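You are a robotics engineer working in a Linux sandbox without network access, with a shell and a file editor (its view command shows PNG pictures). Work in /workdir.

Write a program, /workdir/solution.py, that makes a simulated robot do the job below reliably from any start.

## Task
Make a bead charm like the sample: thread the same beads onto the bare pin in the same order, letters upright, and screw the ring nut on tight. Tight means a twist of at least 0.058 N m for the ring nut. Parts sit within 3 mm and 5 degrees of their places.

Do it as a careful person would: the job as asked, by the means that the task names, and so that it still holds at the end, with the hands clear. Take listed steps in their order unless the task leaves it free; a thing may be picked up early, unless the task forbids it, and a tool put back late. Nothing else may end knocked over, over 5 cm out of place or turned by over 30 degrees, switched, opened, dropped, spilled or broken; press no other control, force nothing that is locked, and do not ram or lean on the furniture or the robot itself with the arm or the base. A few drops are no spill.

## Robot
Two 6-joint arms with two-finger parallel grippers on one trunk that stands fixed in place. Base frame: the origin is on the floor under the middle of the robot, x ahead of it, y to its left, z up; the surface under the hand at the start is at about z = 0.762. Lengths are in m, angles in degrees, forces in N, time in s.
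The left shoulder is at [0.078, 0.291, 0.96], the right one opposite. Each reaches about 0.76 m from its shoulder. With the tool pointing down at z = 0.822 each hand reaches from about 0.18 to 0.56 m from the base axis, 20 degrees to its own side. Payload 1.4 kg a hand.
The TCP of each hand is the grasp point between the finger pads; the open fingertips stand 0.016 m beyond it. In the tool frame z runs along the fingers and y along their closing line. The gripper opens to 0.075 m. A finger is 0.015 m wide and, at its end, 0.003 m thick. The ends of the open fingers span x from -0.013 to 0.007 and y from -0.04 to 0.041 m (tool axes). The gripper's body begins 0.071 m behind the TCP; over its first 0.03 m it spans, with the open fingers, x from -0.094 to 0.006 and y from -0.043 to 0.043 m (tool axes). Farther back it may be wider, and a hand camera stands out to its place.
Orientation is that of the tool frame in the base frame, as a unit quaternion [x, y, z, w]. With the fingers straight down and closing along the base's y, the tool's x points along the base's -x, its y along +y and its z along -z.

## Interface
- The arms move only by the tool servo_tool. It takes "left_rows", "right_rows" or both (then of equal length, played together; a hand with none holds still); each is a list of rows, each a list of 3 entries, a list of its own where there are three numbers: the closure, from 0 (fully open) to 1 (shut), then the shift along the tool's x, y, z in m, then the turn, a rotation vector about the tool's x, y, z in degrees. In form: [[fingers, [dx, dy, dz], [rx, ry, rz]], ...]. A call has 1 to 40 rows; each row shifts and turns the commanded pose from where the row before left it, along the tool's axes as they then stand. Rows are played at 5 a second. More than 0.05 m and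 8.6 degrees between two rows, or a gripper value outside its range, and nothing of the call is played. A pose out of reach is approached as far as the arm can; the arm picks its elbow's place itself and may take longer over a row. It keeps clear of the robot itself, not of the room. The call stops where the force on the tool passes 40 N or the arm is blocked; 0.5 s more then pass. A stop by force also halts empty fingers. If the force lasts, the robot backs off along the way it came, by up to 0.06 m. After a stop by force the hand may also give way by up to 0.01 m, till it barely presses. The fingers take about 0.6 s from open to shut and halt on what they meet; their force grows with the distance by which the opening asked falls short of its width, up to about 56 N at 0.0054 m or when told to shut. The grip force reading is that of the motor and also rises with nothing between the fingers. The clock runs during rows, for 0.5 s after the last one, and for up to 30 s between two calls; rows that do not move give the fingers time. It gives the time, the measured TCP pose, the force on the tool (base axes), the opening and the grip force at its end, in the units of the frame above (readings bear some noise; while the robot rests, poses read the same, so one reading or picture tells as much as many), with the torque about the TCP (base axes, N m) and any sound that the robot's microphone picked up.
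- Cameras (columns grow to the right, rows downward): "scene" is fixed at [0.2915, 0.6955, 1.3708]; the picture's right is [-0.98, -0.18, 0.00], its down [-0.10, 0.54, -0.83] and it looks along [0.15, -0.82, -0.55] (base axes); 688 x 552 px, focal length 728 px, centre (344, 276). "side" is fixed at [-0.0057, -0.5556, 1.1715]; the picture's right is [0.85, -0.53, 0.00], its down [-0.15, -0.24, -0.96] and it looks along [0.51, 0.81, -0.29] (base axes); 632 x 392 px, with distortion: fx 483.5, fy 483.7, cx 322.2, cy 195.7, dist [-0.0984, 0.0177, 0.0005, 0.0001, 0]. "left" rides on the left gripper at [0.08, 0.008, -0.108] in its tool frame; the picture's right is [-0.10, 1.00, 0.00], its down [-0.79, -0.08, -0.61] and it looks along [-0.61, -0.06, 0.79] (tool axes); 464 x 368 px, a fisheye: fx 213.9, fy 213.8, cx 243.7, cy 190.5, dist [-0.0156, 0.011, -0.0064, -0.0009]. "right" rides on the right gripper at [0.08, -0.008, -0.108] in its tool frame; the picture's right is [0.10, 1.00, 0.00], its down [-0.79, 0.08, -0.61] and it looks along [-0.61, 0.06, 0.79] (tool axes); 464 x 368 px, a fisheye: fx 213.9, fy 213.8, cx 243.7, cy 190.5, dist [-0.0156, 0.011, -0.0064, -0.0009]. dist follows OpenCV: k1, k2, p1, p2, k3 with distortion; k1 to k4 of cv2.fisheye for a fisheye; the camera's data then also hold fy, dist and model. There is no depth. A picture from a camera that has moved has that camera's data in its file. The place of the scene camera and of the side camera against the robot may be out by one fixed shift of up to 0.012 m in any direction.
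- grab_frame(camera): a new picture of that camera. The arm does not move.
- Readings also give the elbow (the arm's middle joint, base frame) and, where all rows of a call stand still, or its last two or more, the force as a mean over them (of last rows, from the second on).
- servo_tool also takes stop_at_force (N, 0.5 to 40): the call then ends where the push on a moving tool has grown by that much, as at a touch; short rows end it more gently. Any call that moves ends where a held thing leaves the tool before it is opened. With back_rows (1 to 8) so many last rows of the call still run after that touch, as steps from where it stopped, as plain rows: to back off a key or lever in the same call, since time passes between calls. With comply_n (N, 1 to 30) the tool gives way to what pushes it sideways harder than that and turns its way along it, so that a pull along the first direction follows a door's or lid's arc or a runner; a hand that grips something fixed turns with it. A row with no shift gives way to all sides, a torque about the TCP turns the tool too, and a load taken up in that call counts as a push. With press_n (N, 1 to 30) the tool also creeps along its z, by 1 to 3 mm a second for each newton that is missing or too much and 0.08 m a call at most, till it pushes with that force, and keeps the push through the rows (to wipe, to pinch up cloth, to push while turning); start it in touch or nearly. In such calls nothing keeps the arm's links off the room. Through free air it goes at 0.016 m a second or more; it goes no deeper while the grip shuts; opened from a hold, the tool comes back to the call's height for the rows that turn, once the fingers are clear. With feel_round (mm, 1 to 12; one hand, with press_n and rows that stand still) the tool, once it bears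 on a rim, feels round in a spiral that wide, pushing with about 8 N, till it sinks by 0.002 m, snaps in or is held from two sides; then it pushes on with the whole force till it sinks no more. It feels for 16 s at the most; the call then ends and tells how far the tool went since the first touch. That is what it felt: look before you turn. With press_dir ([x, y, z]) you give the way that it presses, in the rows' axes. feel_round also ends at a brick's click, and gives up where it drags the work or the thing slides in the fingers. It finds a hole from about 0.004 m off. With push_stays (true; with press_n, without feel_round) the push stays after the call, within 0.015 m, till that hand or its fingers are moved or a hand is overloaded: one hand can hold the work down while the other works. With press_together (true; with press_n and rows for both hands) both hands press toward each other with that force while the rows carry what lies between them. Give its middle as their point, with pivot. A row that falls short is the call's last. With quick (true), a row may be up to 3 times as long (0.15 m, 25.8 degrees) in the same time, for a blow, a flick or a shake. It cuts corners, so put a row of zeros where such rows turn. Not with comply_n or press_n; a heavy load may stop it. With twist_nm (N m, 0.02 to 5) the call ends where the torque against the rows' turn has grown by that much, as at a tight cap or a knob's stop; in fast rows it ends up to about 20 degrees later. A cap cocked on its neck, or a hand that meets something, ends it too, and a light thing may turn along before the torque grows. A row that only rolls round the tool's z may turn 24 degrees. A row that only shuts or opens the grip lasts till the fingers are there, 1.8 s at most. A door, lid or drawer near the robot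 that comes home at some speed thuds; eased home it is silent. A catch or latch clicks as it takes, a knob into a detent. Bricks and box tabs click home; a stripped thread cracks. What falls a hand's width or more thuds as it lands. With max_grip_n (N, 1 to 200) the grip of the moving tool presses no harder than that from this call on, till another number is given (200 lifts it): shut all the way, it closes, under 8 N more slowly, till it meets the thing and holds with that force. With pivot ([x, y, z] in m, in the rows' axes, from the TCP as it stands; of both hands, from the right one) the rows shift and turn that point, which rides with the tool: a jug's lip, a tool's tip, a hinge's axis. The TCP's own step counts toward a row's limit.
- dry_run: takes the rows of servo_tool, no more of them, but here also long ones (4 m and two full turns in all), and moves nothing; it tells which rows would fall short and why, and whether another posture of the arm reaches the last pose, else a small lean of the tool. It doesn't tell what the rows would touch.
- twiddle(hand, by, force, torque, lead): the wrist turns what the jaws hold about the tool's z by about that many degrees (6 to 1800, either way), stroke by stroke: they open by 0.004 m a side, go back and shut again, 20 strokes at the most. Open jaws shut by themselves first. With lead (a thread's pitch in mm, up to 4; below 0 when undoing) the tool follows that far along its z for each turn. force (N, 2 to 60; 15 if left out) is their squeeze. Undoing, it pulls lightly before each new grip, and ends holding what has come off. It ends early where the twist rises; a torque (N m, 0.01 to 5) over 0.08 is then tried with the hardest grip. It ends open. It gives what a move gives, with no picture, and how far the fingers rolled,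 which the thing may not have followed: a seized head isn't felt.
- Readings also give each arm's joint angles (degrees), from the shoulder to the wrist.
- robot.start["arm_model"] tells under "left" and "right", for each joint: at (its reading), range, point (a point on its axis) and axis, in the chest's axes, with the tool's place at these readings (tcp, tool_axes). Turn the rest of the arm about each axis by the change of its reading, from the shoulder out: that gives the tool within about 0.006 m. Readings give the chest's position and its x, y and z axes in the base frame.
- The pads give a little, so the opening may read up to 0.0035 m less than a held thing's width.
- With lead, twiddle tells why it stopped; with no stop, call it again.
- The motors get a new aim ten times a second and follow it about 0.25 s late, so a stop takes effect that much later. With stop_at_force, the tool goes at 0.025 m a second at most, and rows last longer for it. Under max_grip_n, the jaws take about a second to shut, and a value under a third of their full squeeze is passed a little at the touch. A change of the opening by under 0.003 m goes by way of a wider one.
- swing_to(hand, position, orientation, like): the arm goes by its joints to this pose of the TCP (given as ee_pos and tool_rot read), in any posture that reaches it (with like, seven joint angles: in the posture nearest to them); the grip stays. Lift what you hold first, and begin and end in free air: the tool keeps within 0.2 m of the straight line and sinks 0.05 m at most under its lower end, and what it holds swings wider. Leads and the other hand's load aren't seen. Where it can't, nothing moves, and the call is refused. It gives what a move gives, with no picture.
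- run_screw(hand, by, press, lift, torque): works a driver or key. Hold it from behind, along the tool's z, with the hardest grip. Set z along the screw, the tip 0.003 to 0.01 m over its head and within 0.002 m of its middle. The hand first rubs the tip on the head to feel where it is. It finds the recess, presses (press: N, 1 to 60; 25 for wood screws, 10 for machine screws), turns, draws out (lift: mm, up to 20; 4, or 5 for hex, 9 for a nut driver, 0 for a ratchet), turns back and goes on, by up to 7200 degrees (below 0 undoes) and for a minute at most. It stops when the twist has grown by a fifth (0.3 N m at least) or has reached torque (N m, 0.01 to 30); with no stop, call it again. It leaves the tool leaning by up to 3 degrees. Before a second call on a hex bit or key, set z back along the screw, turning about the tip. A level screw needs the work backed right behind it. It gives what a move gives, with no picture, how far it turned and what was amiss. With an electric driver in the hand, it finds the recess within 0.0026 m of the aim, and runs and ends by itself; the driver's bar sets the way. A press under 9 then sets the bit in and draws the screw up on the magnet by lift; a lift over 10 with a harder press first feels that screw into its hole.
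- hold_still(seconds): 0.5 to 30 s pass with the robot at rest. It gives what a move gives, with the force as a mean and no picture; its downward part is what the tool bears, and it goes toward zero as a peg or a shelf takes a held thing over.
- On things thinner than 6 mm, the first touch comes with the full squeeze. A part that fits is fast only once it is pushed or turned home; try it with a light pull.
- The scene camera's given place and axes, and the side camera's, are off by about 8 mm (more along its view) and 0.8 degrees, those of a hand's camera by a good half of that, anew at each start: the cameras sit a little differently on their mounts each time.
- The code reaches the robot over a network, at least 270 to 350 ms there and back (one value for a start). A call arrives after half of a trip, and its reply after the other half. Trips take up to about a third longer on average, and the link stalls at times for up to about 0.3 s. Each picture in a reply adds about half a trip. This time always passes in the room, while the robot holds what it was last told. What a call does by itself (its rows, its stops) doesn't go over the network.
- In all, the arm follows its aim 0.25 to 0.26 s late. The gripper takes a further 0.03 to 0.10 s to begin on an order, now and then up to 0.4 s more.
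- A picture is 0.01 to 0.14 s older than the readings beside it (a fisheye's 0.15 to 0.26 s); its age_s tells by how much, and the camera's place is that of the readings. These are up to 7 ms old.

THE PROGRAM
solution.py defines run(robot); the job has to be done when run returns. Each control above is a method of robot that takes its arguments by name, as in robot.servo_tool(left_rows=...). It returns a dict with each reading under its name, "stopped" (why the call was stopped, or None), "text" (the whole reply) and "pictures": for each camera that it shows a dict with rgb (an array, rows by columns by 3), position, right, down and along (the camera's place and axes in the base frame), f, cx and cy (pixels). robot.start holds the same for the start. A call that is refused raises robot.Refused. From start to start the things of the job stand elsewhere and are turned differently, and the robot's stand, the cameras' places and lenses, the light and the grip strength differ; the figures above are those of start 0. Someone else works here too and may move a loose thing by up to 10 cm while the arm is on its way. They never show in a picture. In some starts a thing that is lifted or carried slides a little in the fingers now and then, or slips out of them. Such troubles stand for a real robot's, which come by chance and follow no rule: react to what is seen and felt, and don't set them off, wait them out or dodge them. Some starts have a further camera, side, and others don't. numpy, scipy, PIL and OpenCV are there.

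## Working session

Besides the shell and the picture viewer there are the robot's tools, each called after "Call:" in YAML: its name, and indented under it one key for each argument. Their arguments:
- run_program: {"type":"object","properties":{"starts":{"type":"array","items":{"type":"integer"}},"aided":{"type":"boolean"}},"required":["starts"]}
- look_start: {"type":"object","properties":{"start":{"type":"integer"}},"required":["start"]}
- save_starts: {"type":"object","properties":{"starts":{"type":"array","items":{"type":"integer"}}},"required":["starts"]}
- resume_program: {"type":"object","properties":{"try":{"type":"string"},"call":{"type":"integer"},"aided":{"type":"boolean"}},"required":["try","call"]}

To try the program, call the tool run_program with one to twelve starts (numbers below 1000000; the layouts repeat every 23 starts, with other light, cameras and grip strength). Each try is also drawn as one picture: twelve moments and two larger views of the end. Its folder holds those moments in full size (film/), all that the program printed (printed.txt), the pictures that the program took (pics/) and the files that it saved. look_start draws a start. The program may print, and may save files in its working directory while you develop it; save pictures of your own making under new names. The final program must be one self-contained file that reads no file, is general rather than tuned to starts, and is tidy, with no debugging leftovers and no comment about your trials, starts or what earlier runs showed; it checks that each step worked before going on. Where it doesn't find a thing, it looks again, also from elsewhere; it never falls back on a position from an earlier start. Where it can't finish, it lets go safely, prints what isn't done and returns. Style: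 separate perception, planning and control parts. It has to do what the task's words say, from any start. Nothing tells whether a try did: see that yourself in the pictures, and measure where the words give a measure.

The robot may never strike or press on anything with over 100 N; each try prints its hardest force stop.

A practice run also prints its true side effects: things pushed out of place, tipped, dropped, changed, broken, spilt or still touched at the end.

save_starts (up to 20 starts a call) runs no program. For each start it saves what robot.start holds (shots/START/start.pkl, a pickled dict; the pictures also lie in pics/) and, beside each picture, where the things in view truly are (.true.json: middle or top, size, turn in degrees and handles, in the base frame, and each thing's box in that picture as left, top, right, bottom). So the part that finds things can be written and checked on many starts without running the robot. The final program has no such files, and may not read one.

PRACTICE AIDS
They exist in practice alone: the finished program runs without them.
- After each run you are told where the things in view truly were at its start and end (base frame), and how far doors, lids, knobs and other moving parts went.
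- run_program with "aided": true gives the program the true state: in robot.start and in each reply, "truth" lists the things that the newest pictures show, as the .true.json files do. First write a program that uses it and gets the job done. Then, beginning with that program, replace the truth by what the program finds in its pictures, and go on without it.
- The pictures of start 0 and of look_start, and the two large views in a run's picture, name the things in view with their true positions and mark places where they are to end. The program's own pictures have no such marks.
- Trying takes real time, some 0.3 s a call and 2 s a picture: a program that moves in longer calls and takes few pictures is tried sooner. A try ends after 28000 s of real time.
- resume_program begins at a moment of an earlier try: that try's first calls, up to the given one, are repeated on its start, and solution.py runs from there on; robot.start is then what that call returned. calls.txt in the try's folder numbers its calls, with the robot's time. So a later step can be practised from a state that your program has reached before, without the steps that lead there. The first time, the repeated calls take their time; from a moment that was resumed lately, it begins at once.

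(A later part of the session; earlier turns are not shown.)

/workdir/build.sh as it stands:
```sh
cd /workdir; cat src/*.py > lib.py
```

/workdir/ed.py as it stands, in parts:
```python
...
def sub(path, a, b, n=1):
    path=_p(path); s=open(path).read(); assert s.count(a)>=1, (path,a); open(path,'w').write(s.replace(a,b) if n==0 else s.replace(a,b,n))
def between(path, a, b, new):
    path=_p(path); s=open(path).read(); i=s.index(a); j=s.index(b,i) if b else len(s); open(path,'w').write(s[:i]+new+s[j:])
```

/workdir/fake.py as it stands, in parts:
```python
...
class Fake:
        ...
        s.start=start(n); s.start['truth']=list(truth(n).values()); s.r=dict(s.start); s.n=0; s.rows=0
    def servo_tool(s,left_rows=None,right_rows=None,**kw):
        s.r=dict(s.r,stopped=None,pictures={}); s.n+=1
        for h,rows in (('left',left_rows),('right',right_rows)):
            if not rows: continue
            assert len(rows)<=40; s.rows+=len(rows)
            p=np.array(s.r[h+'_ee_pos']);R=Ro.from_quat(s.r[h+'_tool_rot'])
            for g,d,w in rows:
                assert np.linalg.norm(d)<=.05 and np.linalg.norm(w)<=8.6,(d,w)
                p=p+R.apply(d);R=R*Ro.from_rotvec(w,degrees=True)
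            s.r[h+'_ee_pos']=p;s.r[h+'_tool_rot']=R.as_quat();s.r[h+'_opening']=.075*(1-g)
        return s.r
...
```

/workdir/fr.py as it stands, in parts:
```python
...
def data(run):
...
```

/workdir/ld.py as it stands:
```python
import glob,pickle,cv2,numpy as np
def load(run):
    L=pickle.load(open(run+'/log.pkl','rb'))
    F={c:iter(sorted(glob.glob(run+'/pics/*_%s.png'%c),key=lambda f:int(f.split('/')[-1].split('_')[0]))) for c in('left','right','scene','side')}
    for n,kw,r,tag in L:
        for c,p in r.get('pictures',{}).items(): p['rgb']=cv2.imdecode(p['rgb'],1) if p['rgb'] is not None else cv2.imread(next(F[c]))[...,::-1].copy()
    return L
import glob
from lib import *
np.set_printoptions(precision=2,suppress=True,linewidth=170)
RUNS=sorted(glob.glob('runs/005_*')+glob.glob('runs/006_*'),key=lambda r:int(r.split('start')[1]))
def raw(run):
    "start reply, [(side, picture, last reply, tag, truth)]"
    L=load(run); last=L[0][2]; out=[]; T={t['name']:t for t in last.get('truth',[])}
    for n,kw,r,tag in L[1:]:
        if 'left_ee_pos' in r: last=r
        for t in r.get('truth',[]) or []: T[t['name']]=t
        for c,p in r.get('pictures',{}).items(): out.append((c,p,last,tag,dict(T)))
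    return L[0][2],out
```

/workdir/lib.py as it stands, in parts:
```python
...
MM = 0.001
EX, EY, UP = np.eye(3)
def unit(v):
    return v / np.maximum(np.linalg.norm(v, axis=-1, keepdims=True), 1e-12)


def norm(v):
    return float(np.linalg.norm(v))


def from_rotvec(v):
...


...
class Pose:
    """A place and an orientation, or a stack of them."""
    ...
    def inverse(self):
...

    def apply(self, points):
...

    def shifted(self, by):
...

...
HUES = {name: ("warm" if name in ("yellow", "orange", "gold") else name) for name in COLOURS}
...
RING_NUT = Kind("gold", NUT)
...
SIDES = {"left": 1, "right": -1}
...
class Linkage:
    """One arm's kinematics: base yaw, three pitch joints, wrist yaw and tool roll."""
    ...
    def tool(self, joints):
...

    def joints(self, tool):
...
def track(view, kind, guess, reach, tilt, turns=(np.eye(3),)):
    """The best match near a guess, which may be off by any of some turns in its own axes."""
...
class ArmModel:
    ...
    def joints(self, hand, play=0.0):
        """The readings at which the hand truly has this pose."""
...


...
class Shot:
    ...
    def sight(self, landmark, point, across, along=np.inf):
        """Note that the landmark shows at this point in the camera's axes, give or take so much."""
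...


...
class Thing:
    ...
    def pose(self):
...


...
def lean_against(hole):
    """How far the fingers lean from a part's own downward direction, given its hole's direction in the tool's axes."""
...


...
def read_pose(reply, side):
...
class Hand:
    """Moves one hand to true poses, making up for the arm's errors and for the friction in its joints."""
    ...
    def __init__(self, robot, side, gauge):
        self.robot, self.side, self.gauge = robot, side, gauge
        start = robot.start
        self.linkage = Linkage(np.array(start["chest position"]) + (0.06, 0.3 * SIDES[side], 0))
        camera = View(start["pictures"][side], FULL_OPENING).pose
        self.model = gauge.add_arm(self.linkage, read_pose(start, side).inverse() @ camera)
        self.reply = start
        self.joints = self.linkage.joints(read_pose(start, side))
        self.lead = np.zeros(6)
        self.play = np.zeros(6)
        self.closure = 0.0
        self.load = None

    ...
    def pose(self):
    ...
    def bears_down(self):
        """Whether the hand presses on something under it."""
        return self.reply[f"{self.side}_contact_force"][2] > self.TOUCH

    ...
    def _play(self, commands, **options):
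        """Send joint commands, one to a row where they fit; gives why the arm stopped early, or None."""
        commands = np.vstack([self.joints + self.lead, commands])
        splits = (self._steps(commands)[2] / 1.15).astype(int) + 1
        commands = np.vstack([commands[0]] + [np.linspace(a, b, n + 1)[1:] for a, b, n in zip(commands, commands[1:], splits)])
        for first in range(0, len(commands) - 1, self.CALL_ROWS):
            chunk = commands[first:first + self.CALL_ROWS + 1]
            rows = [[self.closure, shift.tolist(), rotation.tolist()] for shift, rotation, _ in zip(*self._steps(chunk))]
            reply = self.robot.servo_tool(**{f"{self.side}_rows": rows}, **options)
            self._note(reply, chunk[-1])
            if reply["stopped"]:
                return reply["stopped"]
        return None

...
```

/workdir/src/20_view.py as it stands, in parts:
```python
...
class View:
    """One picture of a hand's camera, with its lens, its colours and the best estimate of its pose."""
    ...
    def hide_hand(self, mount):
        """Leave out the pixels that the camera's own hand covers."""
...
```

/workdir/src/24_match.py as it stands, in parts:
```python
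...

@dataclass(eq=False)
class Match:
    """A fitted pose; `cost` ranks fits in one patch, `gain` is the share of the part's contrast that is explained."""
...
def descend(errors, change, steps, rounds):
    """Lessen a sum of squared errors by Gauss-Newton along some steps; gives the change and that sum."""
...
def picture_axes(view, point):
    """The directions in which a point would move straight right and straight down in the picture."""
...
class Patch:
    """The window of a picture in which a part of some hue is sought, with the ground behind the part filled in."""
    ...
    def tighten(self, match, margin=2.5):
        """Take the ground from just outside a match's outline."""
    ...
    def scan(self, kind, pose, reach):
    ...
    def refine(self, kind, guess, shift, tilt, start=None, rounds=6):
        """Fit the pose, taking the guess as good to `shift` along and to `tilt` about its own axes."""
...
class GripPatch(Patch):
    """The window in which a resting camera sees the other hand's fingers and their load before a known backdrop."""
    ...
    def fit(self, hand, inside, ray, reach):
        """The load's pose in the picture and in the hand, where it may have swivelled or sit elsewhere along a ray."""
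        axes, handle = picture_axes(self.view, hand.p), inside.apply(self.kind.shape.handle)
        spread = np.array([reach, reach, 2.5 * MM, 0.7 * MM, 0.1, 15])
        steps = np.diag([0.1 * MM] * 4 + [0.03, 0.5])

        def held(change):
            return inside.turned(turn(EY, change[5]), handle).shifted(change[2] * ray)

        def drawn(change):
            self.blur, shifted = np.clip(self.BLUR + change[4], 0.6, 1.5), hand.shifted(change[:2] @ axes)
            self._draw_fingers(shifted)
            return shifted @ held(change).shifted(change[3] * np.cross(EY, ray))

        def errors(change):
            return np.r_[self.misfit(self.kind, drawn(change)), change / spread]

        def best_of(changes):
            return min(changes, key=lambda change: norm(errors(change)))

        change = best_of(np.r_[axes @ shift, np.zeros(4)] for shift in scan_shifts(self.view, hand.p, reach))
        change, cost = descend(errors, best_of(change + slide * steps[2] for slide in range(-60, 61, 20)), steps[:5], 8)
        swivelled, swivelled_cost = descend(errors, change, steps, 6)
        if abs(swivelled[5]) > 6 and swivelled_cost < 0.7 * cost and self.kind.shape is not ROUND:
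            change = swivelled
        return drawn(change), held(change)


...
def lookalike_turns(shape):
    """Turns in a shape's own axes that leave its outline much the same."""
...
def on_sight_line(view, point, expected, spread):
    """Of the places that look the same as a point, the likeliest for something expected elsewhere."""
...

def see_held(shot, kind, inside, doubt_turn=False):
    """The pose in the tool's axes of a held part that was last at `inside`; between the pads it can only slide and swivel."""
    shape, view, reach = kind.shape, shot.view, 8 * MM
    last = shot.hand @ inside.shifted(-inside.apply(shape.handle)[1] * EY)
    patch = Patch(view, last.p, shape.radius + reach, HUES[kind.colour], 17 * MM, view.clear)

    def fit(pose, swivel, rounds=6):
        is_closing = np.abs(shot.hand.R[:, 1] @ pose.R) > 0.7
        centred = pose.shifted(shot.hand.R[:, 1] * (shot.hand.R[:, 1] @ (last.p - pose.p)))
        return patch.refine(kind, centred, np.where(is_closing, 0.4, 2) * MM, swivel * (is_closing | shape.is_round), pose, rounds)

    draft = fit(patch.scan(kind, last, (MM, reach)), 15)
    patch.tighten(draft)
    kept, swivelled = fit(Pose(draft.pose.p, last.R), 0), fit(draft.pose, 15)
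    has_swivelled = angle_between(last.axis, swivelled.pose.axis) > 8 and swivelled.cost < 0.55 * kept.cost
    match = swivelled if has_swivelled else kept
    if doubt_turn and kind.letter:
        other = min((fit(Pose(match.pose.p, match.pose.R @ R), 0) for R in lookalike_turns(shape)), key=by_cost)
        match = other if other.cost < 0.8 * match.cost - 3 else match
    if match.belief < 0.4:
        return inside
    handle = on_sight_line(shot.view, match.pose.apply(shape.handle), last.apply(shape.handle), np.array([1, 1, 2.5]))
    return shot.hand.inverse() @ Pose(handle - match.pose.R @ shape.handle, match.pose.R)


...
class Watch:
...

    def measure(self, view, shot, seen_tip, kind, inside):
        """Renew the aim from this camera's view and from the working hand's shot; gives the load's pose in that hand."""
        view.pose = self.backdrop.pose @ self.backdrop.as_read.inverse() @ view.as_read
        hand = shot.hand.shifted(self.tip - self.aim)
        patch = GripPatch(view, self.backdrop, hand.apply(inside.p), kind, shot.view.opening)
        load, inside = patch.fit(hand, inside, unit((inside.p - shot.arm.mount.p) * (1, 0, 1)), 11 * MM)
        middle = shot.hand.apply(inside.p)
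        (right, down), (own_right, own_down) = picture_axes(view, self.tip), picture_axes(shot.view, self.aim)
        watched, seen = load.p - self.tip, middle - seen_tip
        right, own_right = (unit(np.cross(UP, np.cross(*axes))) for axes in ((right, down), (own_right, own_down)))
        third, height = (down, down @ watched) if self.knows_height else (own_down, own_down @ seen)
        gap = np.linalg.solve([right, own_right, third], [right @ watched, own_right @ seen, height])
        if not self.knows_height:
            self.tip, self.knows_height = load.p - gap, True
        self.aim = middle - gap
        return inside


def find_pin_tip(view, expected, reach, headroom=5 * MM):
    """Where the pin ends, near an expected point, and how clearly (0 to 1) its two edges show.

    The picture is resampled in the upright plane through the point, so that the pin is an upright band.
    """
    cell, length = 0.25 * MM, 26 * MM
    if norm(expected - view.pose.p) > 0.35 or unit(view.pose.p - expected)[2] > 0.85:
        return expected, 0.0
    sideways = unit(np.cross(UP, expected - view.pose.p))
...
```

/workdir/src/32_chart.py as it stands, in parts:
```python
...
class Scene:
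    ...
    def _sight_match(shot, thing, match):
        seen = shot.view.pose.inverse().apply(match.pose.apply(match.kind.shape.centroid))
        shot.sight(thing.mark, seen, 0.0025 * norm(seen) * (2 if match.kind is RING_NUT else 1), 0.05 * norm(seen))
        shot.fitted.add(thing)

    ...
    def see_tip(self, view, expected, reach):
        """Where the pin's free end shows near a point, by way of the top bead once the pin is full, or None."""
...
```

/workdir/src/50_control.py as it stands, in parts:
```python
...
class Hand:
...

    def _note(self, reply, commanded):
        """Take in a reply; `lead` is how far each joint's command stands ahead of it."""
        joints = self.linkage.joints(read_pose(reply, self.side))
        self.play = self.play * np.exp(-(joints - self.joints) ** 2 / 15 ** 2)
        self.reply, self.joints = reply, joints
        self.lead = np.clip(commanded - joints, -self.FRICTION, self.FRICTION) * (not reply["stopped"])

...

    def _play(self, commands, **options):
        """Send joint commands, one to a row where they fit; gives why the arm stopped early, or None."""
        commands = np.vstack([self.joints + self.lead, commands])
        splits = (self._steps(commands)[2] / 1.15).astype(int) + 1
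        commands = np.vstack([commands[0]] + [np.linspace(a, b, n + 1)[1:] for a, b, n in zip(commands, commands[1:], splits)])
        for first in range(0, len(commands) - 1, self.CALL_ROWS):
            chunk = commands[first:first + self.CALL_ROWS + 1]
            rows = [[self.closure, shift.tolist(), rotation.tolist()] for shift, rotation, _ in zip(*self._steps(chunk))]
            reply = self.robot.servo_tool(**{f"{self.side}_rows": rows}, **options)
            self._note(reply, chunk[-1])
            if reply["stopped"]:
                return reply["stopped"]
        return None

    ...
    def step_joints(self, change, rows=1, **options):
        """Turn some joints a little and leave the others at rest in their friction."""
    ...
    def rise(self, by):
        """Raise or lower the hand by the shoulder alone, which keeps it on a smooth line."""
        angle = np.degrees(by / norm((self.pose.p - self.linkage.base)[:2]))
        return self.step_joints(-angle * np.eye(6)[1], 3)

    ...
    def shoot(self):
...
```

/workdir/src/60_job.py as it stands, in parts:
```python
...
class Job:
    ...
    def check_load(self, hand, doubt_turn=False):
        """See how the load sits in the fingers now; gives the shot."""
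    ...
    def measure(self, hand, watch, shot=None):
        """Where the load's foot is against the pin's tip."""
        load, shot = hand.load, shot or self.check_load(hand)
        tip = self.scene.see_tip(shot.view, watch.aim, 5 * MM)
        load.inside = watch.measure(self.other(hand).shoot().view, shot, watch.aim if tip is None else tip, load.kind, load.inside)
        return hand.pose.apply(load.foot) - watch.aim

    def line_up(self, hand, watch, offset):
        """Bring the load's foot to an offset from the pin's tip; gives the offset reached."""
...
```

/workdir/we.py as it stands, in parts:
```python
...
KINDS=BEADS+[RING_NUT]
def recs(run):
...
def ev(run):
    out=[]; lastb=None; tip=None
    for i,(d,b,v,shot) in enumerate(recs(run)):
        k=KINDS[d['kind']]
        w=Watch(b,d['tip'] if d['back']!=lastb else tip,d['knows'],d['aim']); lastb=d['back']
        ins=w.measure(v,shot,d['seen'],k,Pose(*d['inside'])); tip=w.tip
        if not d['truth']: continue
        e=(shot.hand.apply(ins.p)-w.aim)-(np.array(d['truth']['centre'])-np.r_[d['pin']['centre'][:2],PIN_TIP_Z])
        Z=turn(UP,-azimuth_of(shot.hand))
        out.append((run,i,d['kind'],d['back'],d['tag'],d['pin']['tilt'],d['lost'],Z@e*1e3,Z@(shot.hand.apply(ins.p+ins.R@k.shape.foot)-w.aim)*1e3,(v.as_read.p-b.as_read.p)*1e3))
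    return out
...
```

View /workdir/v/a.png

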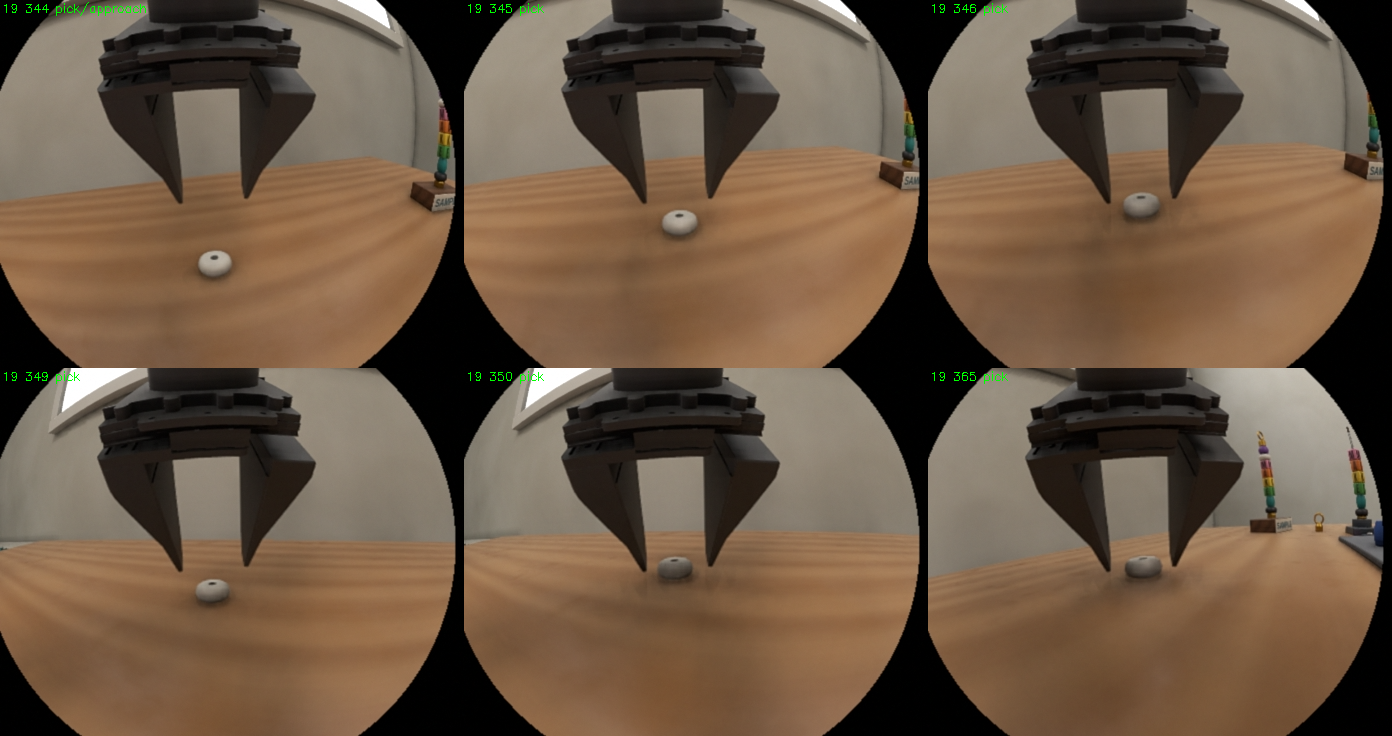

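```bash
cd /workdir && cat > rg.py <<'EOF'
import sys,pickle,glob,os
os.environ['OMP_NUM_THREADS']='1'; os.environ['OPENBLAS_NUM_THREADS']='1'
from we import *
def ev(run):
    start,P=raw('runs/'+run); D=pickle.load(open('runs/'+run+'/data.pkl','rb')); out=[]
    for d,nxt in zip(D,D[1:]):
        if P[d['pic']][3].split('/')[-1]!='hover' or nxt['back']!=d['back'] or any(e['back']==d['back'] and e['pic']<d['pic'] for e in D): continue
        k=KINDS[d['kind']]; side=P[d['pic']-1][0]
        picks=[i for i in range(d['back']) if P[i][3]=='pick'][-4:]
        if P[picks[0]-1][3]!='pick/approach' or picks[-1]-picks[0]!=3: continue
        mount=Pose(*d['mount']); ins=Pose(*nxt['inside']); 
        closed=View(P[picks[2]][1],0).as_read; part=closed@mount.inverse()@ins
        row=[]
        for i in (picks[0]-1,picks[0],picks[1]):
            v=View(P[i][1],P[i][2][side+'_opening']); v.hide_hand(mount)
            m=track(v,k,part,6*MM,10); r0=norm(part.p-v.pose.p); row.append((norm(m.pose.p-v.pose.p)-r0)*1e3)
        out.append((str(k),run,np.array(row),m.belief,ins.apply(k.shape.handle)*1e3,lean_against(ins.axis)))
    return out
if __name__=='__main__':
    from multiprocessing import Pool
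    with Pool(2) as p: R=sum(p.map(ev,[os.path.basename(r) for r in glob.glob('runs/025_start*')]),[])
    pickle.dump(R,open('rg.pkl','wb'))
    for k in sorted({r[0] for r in R}):
        a=np.array([r[2] for r in R if r[0]==k]); print(k,len(a),'mean',a.mean(0).round(1),'sd',a.std(0).round(1),'last',a[:,2].round(1))
EOF
time python3 rg.py
```

```text
black disc bead 18 mean [-0.5 -0.2 -0.7] sd [2.1 1.8 1.5] last [-3.2  0.8  1.5  0.2  0.6  0.6 -2.7  0.6 -0.1 -1.6  2.  -2.1 -0.6 -1.2 -2.6 -0.7 -2.2 -2.2]
green letter bead 10 mean [-0.1 -1.1 -2.4] sd [1.8 1.6 1.7] last [-1.8 -2.2 -1.9 -0.9 -4.2  0.4 -1.2 -3.1 -5.9 -3.2]
orange letter bead 10 mean [-1.4 -2.8 -3.1] sd [1.7 1.8 1.4] last [-2.7 -2.7 -3.  -3.  -6.8 -3.7 -1.5 -3.5 -2.6 -1.1]
pink letter bead 9 mean [-0.8 -1.4 -1.3] sd [2.5 2.8 3.9] last [-2.3 -2.9 -3.9 -2.1 -4.   6.8 -7.3  1.9  1.7]
purple round bead 2 mean [-3.2 -2.1 -0.8] sd [0.9 0.4 1.3] last [-2.1  0.5]
teal barrel bead 14 mean [1.3 1.6 1.1] sd [2.1 1.3 1.3] last [ 1.5  1.3  1.8  2.3  1.2  2.7 -2.1  2.   1.6 -1.3  0.4  2.4  1.1  0.8]
white disc bead 5 mean [ 0.7 -0.2  2.4] sd [1.3 1.2 1.1] last [1.8 1.7 1.  4.  3.5]
yellow letter bead 11 mean [-0.3 -1.6 -2.9] sd [2.9 1.8 1.5] last [-3.7 -2.  -3.2 -3.3 -2.1 -6.5 -4.2 -2.2 -0.2 -2.2 -2.4]
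real	1m3.759s
user	1m28.983s
sys	0m3.308s
```

```bash
cd /workdir && python3 - <<'EOF'
from ld import *
L=pickle.load(open('runs/025_start1/log.pkl','rb'))
link={s:Linkage(np.array(L[0][2]["chest position"]) + (0.06, 0.3*SIDES[s], 0)) for s in SIDES}
for k in range(583,596):
    n,kw,r,tag=L[k]
    if n=='servo_tool':
        s='left' if 'left_rows' in kw else 'right'
        print(k,tag,s,len(kw[s+'_rows']),np.array(r[s+'_ee_pos'])*1e3,r[s+'_contact_force'],link[s].joints(read_pose(r,s)).round(1),r['stopped'], r['text'][:200].replace('\n',' ') if k in (587,588,589) else '')
r=L[586][2] if L[586][0]=='servo_tool' else L[583][2]
print(r['left_ee_pos'],link['left'].joints(read_pose(r,'left')),r['right_ee_pos'],link['right'].joints(read_pose(r,'right')))
EOF
grep -n "watch" runs/025_start1/notes.txt; ls runs/025_start1/film | head -20; sed -n 586,591p runs/025_start1/calls.txt | cut -c1-200
```

```text
583 thread right 3 [465.6  54.4 952.6] [-0.5, -0.2, 10.9] [41.  34.8 71.1 35.4 -0.7 -0.4] None 
586 thread right 3 [465.7  54.4 953.5] [1.2, 1.2, 9.7] [40.9 35.  70.4 36.1 -0.7 -0.3] None 
587 recover right 5 [458.4  47.2 954.6] [-4.8, -4.9, 1.6] [40.9 37.5 64.  45.  -0.7 -0.4] None t: 694.0 left_ee_pos: [0.3642, 0.1262, 0.9992] left_tool_rot: [0.318, 0.86, -0.116, 0.382] left_contact_force: [0.2, 0.5, -0.3] left_torque: [0.01, 0.03, -0.01] left_opening: 0.0743 left_grasp_force: 
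588 recover/set_down left 16 [ 202.4  474.2 1033.9] [0.5, -2.2, -5.0] [ 49.2 -15.9 105.5  72.3  -1.9   0.6] None t: 698.2 left_ee_pos: [0.2024, 0.4742, 1.0339] left_tool_rot: [-0.409, 0.899, 0.081, 0.136] left_contact_force: [0.5, -2.2, -5.0] left_torque: [0.01, -0.1, -0.04] left_opening: 0.0743 left_grasp_force
589 recover/set_down right 13 [ 393.3 -105.8  803.3] [-2.2, -0.3, 1.5] [ 29.9  22.7 122.8   6.   -1.2  -1.9] None t: 701.8 left_ee_pos: [0.2023, 0.474, 1.0341] left_tool_rot: [-0.41, 0.899, 0.08, 0.135] left_contact_force: [1.0, 0.5, -1.2] left_torque: [-0.02, -0.06, -0.03] left_opening: 0.0743 left_grasp_force: 
590 recover right 4 [ 393.2 -105.7  803.3] [-0.6, 0.9, 0.8] [ 29.9  22.7 122.8   6.   -1.2  -2. ] None 
591 recover right 4 [ 384.3 -111.2  836.5] [0.5, 0.1, -2.9] [ 29.9  17.4 120.2  16.1  -1.3  -2. ] None 
592 pick/approach/sweep right 10 [ 279.6 -320.5 1034.2] [0.4, 1.2, -1.2] [ -5.7 -14.7 104.3  74.6  -1.1  -2.3] None 
593 pick/approach/sweep left 11 [ 305.   282.3 1025.8] [-2.5, 1.2, -2.4] [-5.4 -5.9 98.8 75.6 -0.5  5.2] None 
595 pick/approach/sweep left 7 [ 309.2   95.  1031.8] [-1.2, 0.8, -0.6] [-40.    6.6  85.1  72.4  -5.9 -18.3] None 
[0.3642, 0.1261, 0.9992] [-27.71 -14.44 122.82  24.96   6.92   9.88] [0.4657, 0.0544, 0.9535] [40.93 35.03 70.39 36.09 -0.71 -0.26]
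15:  watch d 270 aside 73 off -0.3,0.4,-1.8 clar 1.00
31:  watch d 271 aside 73 off -0.5,0.6,-3.6 clar 0.94
51:  watch d 270 aside -80 off -0.5,-0.6,-3.1 clar 0.83
69:  watch d 269 aside -80 off 0.5,0.6,0.2 clar 0.94
86:  watch d 269 aside -81 off -0.2,-0.2,-2.6 clar 0.87
188:  watch d 292 aside -47 off -0.1,-0.7,-4.3 clar 0.90
237:  watch d 250 aside -88 off 0.0,0.0,-1.3 clar 0.86
00_0s.png
01_37s.png
02_101s.png
03_145s.png
04_204s.png
05_284s.png
06_400s.png
07_551s.png
08_759s.png
09_894s.png
10_1045s.png
11_1220s.png
586 692.2 s servo_tool
587 694.0 s servo_tool
588 698.2 s servo_tool
589 701.8 s servo_tool
590 703.6 s servo_tool
591 705.2 s servo_tool
```

```bash
cd /workdir && cat > cm.py <<'EOF'
import sys
from ld import *
L=pickle.load(open('runs/%s/log.pkl'%sys.argv[1],'rb')); s=sys.argv[2]; lo,hi=map(int,sys.argv[3:5])
link=Linkage(np.array(L[0][2]["chest position"]) + (0.06, 0.3*SIDES[s], 0))
cmd=read_pose(L[0][2],s); 
for k,(n,kw,r,tag) in enumerate(L):
    if n!='servo_tool' or s+'_rows' not in kw: continue
    before=cmd
    for f,d,t in kw[s+'_rows']: cmd=cmd@Pose(np.array(d),from_rotvec(np.array(t)))
    p=read_pose(r,s)
    if k<lo: cmd=link.tool(link.joints(p)+np.clip(link.joints(cmd)-link.joints(p),-Hand.FRICTION,Hand.FRICTION))
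    if lo<=k<hi: print(k,tag[-7:],'sent',((cmd.p-before.p)*1e3).round(1),'at',(p.p*1e3).round(1),'cmd-at',((cmd.p-p.p)*1e3).round(1),(link.joints(cmd)-link.joints(p)).round(1)[:4],'F',r[s+'_contact_force'])
EOF
python3 cm.py 025_start0 left 102 166
```

```text
102 line_up sent [-5.1  0.8 -3.3] at [457.9  62.5 953.5] cmd-at [-0.7  0.   4.6] [ 0.1 -0.7  0.2 -0.1] F [3.7, -2.2, 0.9]
103 line_up sent [0.8 1.3 0. ] at [458.3  63.5 953.2] cmd-at [-0.3  0.3  4.9] [ 0.1 -0.6 -0.1  0.2] F [3.2, -2.4, 1.0]
106 thread sent [ -0.6   0.4 -23. ] at [460.4  62.5 949.1] cmd-at [ -3.    1.7 -14. ] [ 0.1  1.8 -0.2  0.9] F [-0.9, -0.3, 2.7]
109 thread sent [ 0.6 -0.3 17.1] at [460.2  62.8 949.8] cmd-at [-2.2  1.   2.4] [ 0.  -0.4 -0.   0.7] F [5.1, -3.5, 1.6]
110 line_up sent [-4.5  0.6  1.3] at [456.7  63.2 949.8] cmd-at [-3.2  1.3  3.7] [ 0.  -0.8  0.2  0.6] F [6.7, -4.4, 1.7]
111 line_up sent [ 3.  -0.1  6.2] at [457.1  65.  950.3] cmd-at [-0.6 -0.7  9.4] [-0.1 -0.9 -0.6  0.7] F [-1.6, 0.7, -3.9]
112 line_up sent [ 0.1 -1.7  2.7] at [457.8  64.1 955.4] cmd-at [-1.1 -1.4  7. ] [-0.2 -0.7 -0.5  0.6] F [-0.9, 2.2, -2.6]
113 line_up sent [ -0.4  -0.5 -12. ] at [456.4  62.7 955.1] cmd-at [-0.2 -0.5 -4.7] [ 0.1  0.9 -0.5  0.5] F [2.6, -0.7, 1.0]
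114 line_up sent [ 1.1  0.9 -2.1] at [455.9  63.3 952.1] cmd-at [ 1.4 -0.2 -3.8] [ 0.2  0.9 -0.6  0.3] F [-3.2, 2.1, -0.8]
115 line_up sent [1.5 0.2 1.6] at [456.7  63.1 951.1] cmd-at [ 2.1  0.2 -1.2] [ 0.2  0.6 -0.6  0.2] F [0.4, 0.4, 1.5]
116 line_up sent [ 0.8  0.4 11. ] at [457.4  64.3 951.6] cmd-at [ 2.2 -0.7  9.3] [ 0.1 -0.6 -0.8  0.3] F [4.8, -2.3, 0.8]
119 line_up sent [ 0.6 -0.3  1. ] at [457.2  63.9 951.6] cmd-at [ 3.  -0.6 10.2] [ 0.2 -0.6 -1.   0.3] F [0.6, -0.4, -1.4]
120 line_up sent [0.9 0.2 0.9] at [457.6  63.9 952.3] cmd-at [ 3.5 -0.4 10.4] [ 0.1 -0.6 -1.   0.2] F [1.6, -1.0, -0.8]
121 line_up sent [0.6 0.4 0.4] at [458.5  64.9 952.4] cmd-at [ 3.1 -1.1 10.8] [ 0.1 -0.7 -0.9  0.2] F [-1.5, -0.6, -1.1]
122 line_up sent [-1.1 -1.9  0. ] at [458.7  64.5 953.6] cmd-at [ 1.8 -2.5  9.6] [-0.2 -0.6 -0.9  0.2] F [0.1, 0.1, -1.6]
123 line_up sent [-3.4  1.3 -5.1] at [457.9  62.9 953.6] cmd-at [-0.8  0.4  4.5] [ 0.  -0.6 -0.   0.2] F [4.4, -3.0, 0.4]
124 line_up sent [ 0.7  2.1 -0.7] at [458.8  64.7 953.3] cmd-at [-1.   0.6  4.1] [-0.  -0.6 -0.   0.4] F [3.6, -2.1, 0.4]
125 line_up sent [-1.1 -1.3 -0.5] at [456.7  64.6 951.3] cmd-at [-0.1 -0.6  5.6] [-0.1 -0.5 -0.3  0.3] F [-2.1, 0.9, -1.9]
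128 line_up sent [ 1.2 -2.5 -7.9] at [456.7  63.6 951.4] cmd-at [ 1.1 -2.1 -2.4] [-0.1  0.9 -0.8  0.4] F [-1.3, 1.2, -0.1]
129 line_up sent [-0.1 -0.7  0.3] at [456.7  63.3 951. ] cmd-at [ 1.  -2.4 -1.6] [-0.2  0.7 -0.8  0.3] F [-3.7, 2.8, -1.0]
130 line_up sent [-0.2 -0.3  0. ] at [456.8  63.2 951. ] cmd-at [ 0.7 -2.7 -1.6] [-0.2  0.7 -0.7  0.3] F [-4.3, 2.8, -0.8]
133 line_up sent [-0.4 -0.7  0. ] at [457.5  62.  951.3] cmd-at [-0.5 -2.2 -1.9] [-0.3  0.5 -0.3  0.1] F [-4.9, 3.6, -2.4]
134 line_up sent [-1.6  1.   7.4] at [458.   61.5 953.2] cmd-at [-2.5 -0.7  3.6] [-0.2 -0.8  0.4  0.1] F [5.4, -2.7, 0.1]
135 line_up sent [-1.5  0.9 -2.4] at [456.7  62.6 950.9] cmd-at [-2.7 -0.9  3.5] [-0.3 -0.7  0.3  0.1] F [3.6, -1.3, 1.3]
138 thread sent [ -0.8   0.5 -23. ] at [458.9  59.9 949. ] cmd-at [ -5.7   2.3 -17.6] [-0.1  1.7  0.6  0.6] F [-3.1, 3.3, 1.8]
141 thread sent [ 0.6 -0.4 15.9] at [459.2  59.8 949.5] cmd-at [-5.3  2.  -2.1] [-0.1 -0.2  0.4  0.9] F [-3.1, 0.3, -0.3]
142 line_up sent [-3.1  3.7  2.1] at [456.8  62.1 949.6] cmd-at [-6.   3.4 -0.1] [-0.1 -0.7  0.7  1. ] F [7.0, -4.5, 2.4]
143 line_up sent [-1.1  0.7  2. ] at [454.1  63.3 949.8] cmd-at [-4.4  2.9  1.6] [-0.  -0.7  0.4  0.9] F [5.7, -3.9, 1.4]
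144 line_up sent [ 3.8 -1.9  5.7] at [453.9  63.7 950. ] cmd-at [-0.4  0.7  7.1] [ 0.  -0.7 -0.5  0.8] F [5.8, -2.9, 0.1]
145 line_up sent [ 1.5 -0.9 -9.6] at [453.5  63.1 949.6] cmd-at [ 1.5  0.3 -2.1] [ 0.1  0.8 -0.9  0.7] F [-1.1, 0.9, 0.2]
146 line_up sent [ 2.1 -0.4  2.6] at [456.   63.3 951.7] cmd-at [ 1.1 -0.3 -1.6] [ 0.   0.6 -0.7  0.5] F [-6.1, 4.1, -1.8]
147 line_up sent [-1.2 -2.1 -0. ] at [455.3  62.  951.8] cmd-at [ 0.5 -1.1 -1.7] [-0.1  0.7 -0.8  0.7] F [-4.2, 2.4, -1.5]
148 line_up sent [1.  1.7 0. ] at [455.9  63.5 951.7] cmd-at [ 1.  -0.8 -1.6] [-0.1  0.8 -1.   0.7] F [-3.8, 1.0, -1.2]
151 line_up sent [ 1.2  1.2 -2. ] at [456.7  63.8 949.9] cmd-at [ 1.4  0.1 -1.8] [ 0.   0.8 -0.9  0.7] F [-6.8, 2.9, -2.6]
154 thread sent [ -0.5   0.3 -13.1] at [461.2  61.8 949. ] cmd-at [ -3.6   2.4 -14. ] [0.  1.5 0.2 0.7] F [-1.6, -0.1, 3.2]
157 thread sent [ 0.5 -0.3 15.1] at [461.7  62.1 949.4] cmd-at [-3.5  1.8  0.6] [-0.1 -0.2 -0.1  1.1] F [2.2, -1.0, 0.3]
158 line_up sent [-5.5  1.9  1.1] at [457.6  63.6 949.4] cmd-at [-5.   2.2  1.7] [-0.1 -0.7  0.3  1. ] F [4.3, -3.2, 0.9]
159 line_up sent [-0.2  2.1  1.3] at [456.7  64.8 949.6] cmd-at [-4.3  3.1  2.8] [ 0.  -0.8  0.4  0.9] F [4.5, -3.1, 0.7]
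162 thread sent [ -0.9   0.5 -22.2] at [457.5  64.5 948.6] cmd-at [ -6.    3.9 -18.5] [0.  1.8 0.5 1. ] F [-4.6, 3.6, 3.0]
165 thread sent [ 0.7 -0.4 14.3] at [457.5  64.4 949.1] cmd-at [-5.3  3.6 -4.7] [0.  0.1 0.4 1.1] F [1.4, -1.2, 1.5]
```

```bash
cd /workdir && python3 - <<'EOF'
from ed import *
# control: keep the whole lead while pressing
sub('50_control.py','''    def _note(self, reply, commanded):
        """Take in a reply; `lead` is how far each joint's command stands ahead of it."""''','''    def _note(self, reply, commanded, may_press):
        """Take in a reply; `lead` is how far each joint's command stands ahead of it, leaving out the sag."""''')
sub('50_control.py','''        self.lead = np.clip(commanded - joints, -self.FRICTION, self.FRICTION) * (not reply["stopped"])''','''        most = np.inf if may_press else self.FRICTION
        self.lead = np.clip(commanded - joints, -most, most) * (not reply["stopped"])''')
sub('50_control.py','''    def _play(self, commands, **options):''','''    def _play(self, commands, may_press=False, **options):''')
sub('50_control.py','''self._note(reply, chunk[-1])''','''self._note(reply, chunk[-1], may_press)''')
sub('50_control.py','''        return self.step_joints(-angle * np.eye(6)[1], 3)''','''        return self.step_joints(-angle * np.eye(6)[1], 3, may_press=by < 0)''')

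# held part: no swivel from the own camera
between('24_match.py','def see_held(','@dataclass(eq=False)\nclass Watch','''def see_held(shot, kind, inside, doubt_turn=False):
    """The pose in the tool's axes of a held part that was last at `inside` and may have slid along the pads."""
    shape, view, reach, closing = kind.shape, shot.view, 8 * MM, shot.hand.R[:, 1]
    last = shot.hand @ inside.shifted(-inside.apply(shape.handle)[1] * EY)
    patch = Patch(view, last.p, shape.radius + reach, HUES[kind.colour], 17 * MM, view.clear)

    def fit(pose):
        centred = pose.shifted(closing * (closing @ (last.p - pose.p)))
        return patch.refine(kind, centred, np.where(np.abs(closing @ pose.R) > 0.7, 0.4, 2) * MM, 0, pose)

    draft = fit(patch.scan(kind, last, (MM, reach)))
    patch.tighten(draft)
    match = fit(draft.pose)
    if doubt_turn and kind.letter:
        other = min((fit(Pose(match.pose.p, match.pose.R @ R)) for R in lookalike_turns(shape)), key=by_cost)
        match = other if other.cost < 0.8 * match.cost - 3 else match
    if match.gain < 0.45:
        return inside
    handle = on_sight_line(shot.view, match.pose.apply(shape.handle), last.apply(shape.handle), np.array([1, 1, 2.5]))
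    return shot.hand.inverse() @ Pose(handle - match.pose.R @ shape.handle, match.pose.R)


''')
between('24_match.py','''    def measure(self, view, shot, seen_tip''','def find_pin_tip','''    def place(self, view):
        """Give a later view of this camera its pose, which changes a little as the resting arm creeps."""
        view.pose = self.backdrop.pose @ self.backdrop.as_read.inverse() @ view.as_read
        return view

    def measure(self, view, watched_tip, shot, seen_tip, kind, inside):
        """Renew the aim from this camera's view and from the working hand's shot; gives the load's pose in that hand."""
        hand = shot.hand.shifted(self.tip - self.aim)
        patch = GripPatch(view, self.backdrop, hand.apply(inside.p), kind, shot.view.opening)
        load, inside = patch.fit(hand, inside, unit((inside.p - shot.arm.mount.p) * (1, 0, 1)), 11 * MM)
        middle = shot.hand.apply(inside.p)
        (right, down), (own_right, own_down) = picture_axes(view, self.tip), picture_axes(shot.view, self.aim)
        watched, seen = load.p - np.r_[watched_tip[:2], self.tip[2]], middle - seen_tip
        right, own_right = (unit(np.cross(UP, np.cross(*axes))) for axes in ((right, down), (own_right, own_down)))
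        third, height = (down, down @ watched) if self.knows_height else (own_down, own_down @ seen)
        gap = np.linalg.solve([right, own_right, third], [right @ watched, own_right @ seen, height])
        if not self.knows_height:
            self.tip, self.knows_height = load.p - gap, True
        self.aim = middle - gap
        return inside


''')
sub('24_match.py','''        swivelled, swivelled_cost = descend(errors, change, steps, 6)''','''        swivelled, swivelled_cost = descend(errors, best_of(change + swivel * steps[5] for swivel in range(-60, 61, 20)), steps, 6)''')
sub('60_job.py','''        load, shot = hand.load, shot or self.check_load(hand)
        tip = self.scene.see_tip(shot.view, watch.aim, 5 * MM)
        load.inside = watch.measure(self.other(hand).shoot().view, shot, watch.aim if tip is None else tip, load.kind, load.inside)
''','''        load, shot = hand.load, shot or self.check_load(hand)
        aside = watch.place(self.other(hand).shoot().view)
        watched, seen = self.scene.see_tip(aside, watch.tip, 5 * MM), self.scene.see_tip(shot.view, watch.aim, 5 * MM)
        load.inside = watch.measure(aside, watch.tip if watched is None else watched,
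                                    shot, watch.aim if seen is None else seen, load.kind, load.inside)
''')
sub('32_chart.py','''        shot.sight(thing.mark, seen, 0.0025 * norm(seen) * (2 if match.kind is RING_NUT else 1), 0.05 * norm(seen))''','''        doubt = 2 if match.kind is RING_NUT else 1
        shot.sight(thing.mark, seen, doubt * 0.0025 * norm(seen), doubt * 0.15 * norm(seen) ** 2)''')
EOF
sh build.sh; python3 - <<'EOF'
import sys; sys.path.insert(0,'/workdir')
from ed import *
import re
s=open('/workdir/we.py').read()
s=s.replace("ins=w.measure(v,shot,d['seen'],k,Pose(*d['inside'])); tip=w.tip","w.place(v); p,c=find_pin_tip(v,w.tip,5*MM); ins=w.measure(v,p if c>0.65 else w.tip,shot,d['seen'],k,Pose(*d['inside'])); tip=w.tip; d['lost']=(d['lost'],c)")
s=s.replace("    for i,(d,b,v,shot) in enumerate(recs(run)):\n","    for i,(d,b,v,shot) in enumerate(recs(run)):\n        cnt=0 if d['back']!=lastb else cnt+1\n        if cnt>6 and cnt%4: continue\n")
open('/workdir/we.py','w').write(s)
EOF
time python3 we.py 025_start0 025_start9 025_start5 025_start1 025_start22 025_start13| cut -c1-110
```

```text
start0 black disc b 6 first [ 0.4 -0.4  0.3] mean [0.2 0.1 0.1] sd [0.1 0.4 0.2] drift [-1.  -0.2 -0.6]
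start0 teal barrel  17 first [0.7 0.2 0.5] mean [ 1.1  0.7 -0.2] sd [0.5 0.3 0.5] drift [-1.1  0.5 -4.1]
start0 teal barrel  6 first [ 0.1 -0.4 -0.5] mean [ 0.6 -0.2 -0.9] sd [0.3 0.1 0.4] drift [-0.5  0.4 -1.1]
start0 green letter 6 first [0.3 0.3 0.6] mean [0.5 0.1 0.3] sd [0.3 0.3 0.4] drift [ 0.1 -0.8  0.8]
start0 yellow lette 6 first [ 1.4 -0.6 -0.1] mean [ 1.  -0.3 -0.6] sd [0.3 0.3 0.5] drift [ 0.4 -0.9  1. ]
start0 orange lette 6 first [0.4 0.4 0.1] mean [ 0.4  0.5 -0.1] sd [0.  0.3 0.2] drift [-0.2  0.3 -0.5]
start0 pink letter  18 first [0.1 0.1 0. ] mean [ 0.8  0.3 -0.5] sd [0.4 0.3 0.5] drift [-0.7  1.  -4.3]
start0 pink letter  5 first [0.4 0.2 0.5] mean [0.  0.7 1.3] sd [0.4 0.5 0.7] drift [-0.1  0.  -0.4]
start0 white disc b 7 first [-0.3  0.5  0.9] mean [-0.6  0.5  0.6] sd [0.5 0.2 0.3] drift [0.6 1.  0.8]
start9 black disc b 18 first [ 0.1 -0.1  0.5] mean [0.4 0.  0.6] sd [0.4 0.4 0.3] drift [ 2.6  3.3 -0.6]
start9 black disc b 20 first [-0.1 -0.5  0.5] mean [0.4 0.1 0.7] sd [0.5 0.4 0.3] drift [ 1.6  5.  -0.2]
start9 black disc b 15 first [-0.3  0.4  0.7] mean [0.  0.3 0.8] sd [0.7 0.3 0.2] drift [ 2.9  3.9 -0.8]
start5 black disc b 9 first [ 0.8 -0.4  0.2] mean [ 1.1 -0.4 -0.1] sd [0.6 0.3 0.3] drift [ 0.4 -1.5  1.4]
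start5 teal barrel  4 first [ 0.6  0.4 -0.5] mean [ 0.4 -0.2 -0.1] sd [0.2 0.6 0.4] drift [ 0.6 -1.  -1. ]
start5 green letter 6 first [ 0.5  0.9 -0.5] mean [ 0.2  0.4 -0.1] sd [0.5 0.4 0.3] drift [-0.6 -0.1 -1. ]
start5 yellow lette 4 first [-0.7  0.1  0.5] mean [0.2 0.3 0.2] sd [0.8 0.2 0.2] drift [-0.1  0.2 -0.5]
start5 orange lette 4 first [ 0.3  0.9 -0.8] mean [ 0.5  0.9 -0.8] sd [0.2 0.  0.1] drift [-0.3  0.1 -0.6]
start5 pink letter  17 first [ 1.   0.8 -0.8] mean [ 0.2  0.1 -0.7] sd [0.7 0.7 0.3] drift [ 0.6  1.2 -3.2]
start5 pink letter  7 first [ 0.6  1.7 -0.9] mean [ 0.2  0.4 -0.8] sd [0.4 0.7 0.1] drift [ 0.3  1.4 -0.1]
start5 white disc b 6 first [ 2.1 -0.1  0. ] mean [ 0.5 -0.1 -0.4] sd [0.9 0.2 0.3] drift [ 0.2  1.  -1.9]
start5 purple round 7 first [0.6 0.7 0.9] mean [ 0.6 -0.   0.9] sd [0.6 0.6 0.3] drift [-0.5  0.6 -2. ]
start1 black disc b 5 first [ 0.   0.4 -1. ] mean [ 0.   0.5 -1.3] sd [0.  0.3 0.2] drift [-0.5 -0.1 -1.1]
start1 teal barrel  7 first [-0.1  0.6  0.6] mean [-0.4  0.4  0.2] sd [0.2 0.2 0.4] drift [-0.8 -0.2 -2. ]
start1 green letter 6 first [ 1.2 -0.4 -0.4] mean [ 1.  -0.2 -0.8] sd [0.4 0.3 0.5] drift [-0.8  0.1 -1. ]
start1 yellow lette 7 first [ 1.4 -0.  -0.5] mean [ 0.9 -0.1 -1. ] sd [0.5 0.3 0.5] drift [-0.9 -0.1 -2. ]
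start1 orange lette 19 first [ 0.2  0.6 -0.3] mean [ 1.1  0.2 -0.5] sd [0.7 0.5 0.2] drift [-0.4 -0.5 -3.1]
start1 orange lette 10 first [ 2.1  0.2 -1.2] mean [ 0.8  0.2 -1.2] sd [0.7 0.1 0.3] drift [ 0.3  0.5 -2.1]
start1 pink letter  7 first [ 0.4 -0.1 -0.5] mean [ 0.7 -0.1 -0.5] sd [0.4 0.4 0.3] drift [-0.7  0.  -1.7]
start22 black disc b 6 first [ 0.1  0.1 -0. ] mean [0.  0.1 0.4] sd [0.2 0.2 0.3] drift [-0.5 -0.1 -1. ]
start22 teal barrel  8 first [0.2 0.1 0.2] mean [-0.2  0.4 -0.3] sd [0.3 0.3 0.4] drift [-0.3  0.  -1. ]
start22 green letter 6 first [ 0.5 -0.6 -0.2] mean [ 0.2 -0.1  0.2] sd [0.3 0.4 0.5] drift [-0.3 -0.2 -0.8]
start22 yellow lette 6 first [-0.5 -0.1  0.3] mean [-0.7  0.2 -0.2] sd [0.1 0.3 0.5] drift [-1.   0.1 -1.4]
start22 orange lette 17 first [0.7 0.2 0.8] mean [0.3 0.2 0.6] sd [0.5 0.3 0.1] drift [-0.4 -0.8 -0.6]
start22 orange lette 5 first [0.8 0.3 0.4] mean [ 0.5 -0.   0.3] sd [0.3 0.2 0.2] drift [ 0.3  0.7 -0.6]
start22 pink letter  7 first [ 0.3 -0.2 -0.2] mean [ 0.1 -0.2  0.4] sd [0.2 0.3 0.3] drift [-0.9  0.3 -1.7]
start22 white disc b 16 first [ 1.8  0.2 -0.6] mean [ 0.4  0.7 -0.6] sd [0.9 0.4 0.2] drift [-0.5  0.1 -4.3]
start13 black disc b 7 first [-0.6  0.   0.6] mean [-0.3  0.2  0.4] sd [0.4 0.3 0.1] drift [-0.4 -0.1 -2. ]
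start13 teal barrel  17 first [ 1.  -0.5  0.1] mean [ 0.7  0.6 -0.7] sd [0.8 0.5 0.5] drift [-0.5  0.5 -0.9]
start13 teal barrel  5 first [ 0.7 -0.  -0.5] mean [ 0.9 -0.1 -0.5] sd [0.4 0.2 0.1] drift [ 0.2 -0.4  0.3]
start13 green letter 4 first [-0.1 -0.1  1.1] mean [0.1 0.1 1.2] sd [0.2 0.2 0.1] drift [ 0.5 -0.5  0.6]
start13 yellow lette 5 first [-1.9 -0.5  0.3] mean [-0.5  0.2 -0.4] sd [1.  0.6 0.8] drift [-0.7 -0.3 -0.7]
start13 orange lette 7 first [ 0.   0.1 -0.2] mean [-0.1  0.5 -0.6] sd [0.5 0.3 0.6] drift [-0.9  0.  -1.3]
start13 pink letter  7 first [1.5 0.2 0. ] mean [ 0.8  0.4 -0. ] sd [0.7 0.2 0.2] drift [-0.7  0.  -1.3]
start13 white disc b 7 first [ 0.4  0.1 -0.3] mean [-0.8  0.2  0.3] sd [0.8 0.1 0.4] drift [-0.5  0.5 -1.3]
start13 purple round 14 first [-0.2  1.   0.5] mean [0.2 0.7 0.7] sd [0.4 0.3 0.4] drift [-0.3 -0.5 -3.8]
real	1m51.310s
user	3m9.933s
sys	0m6.944s
```

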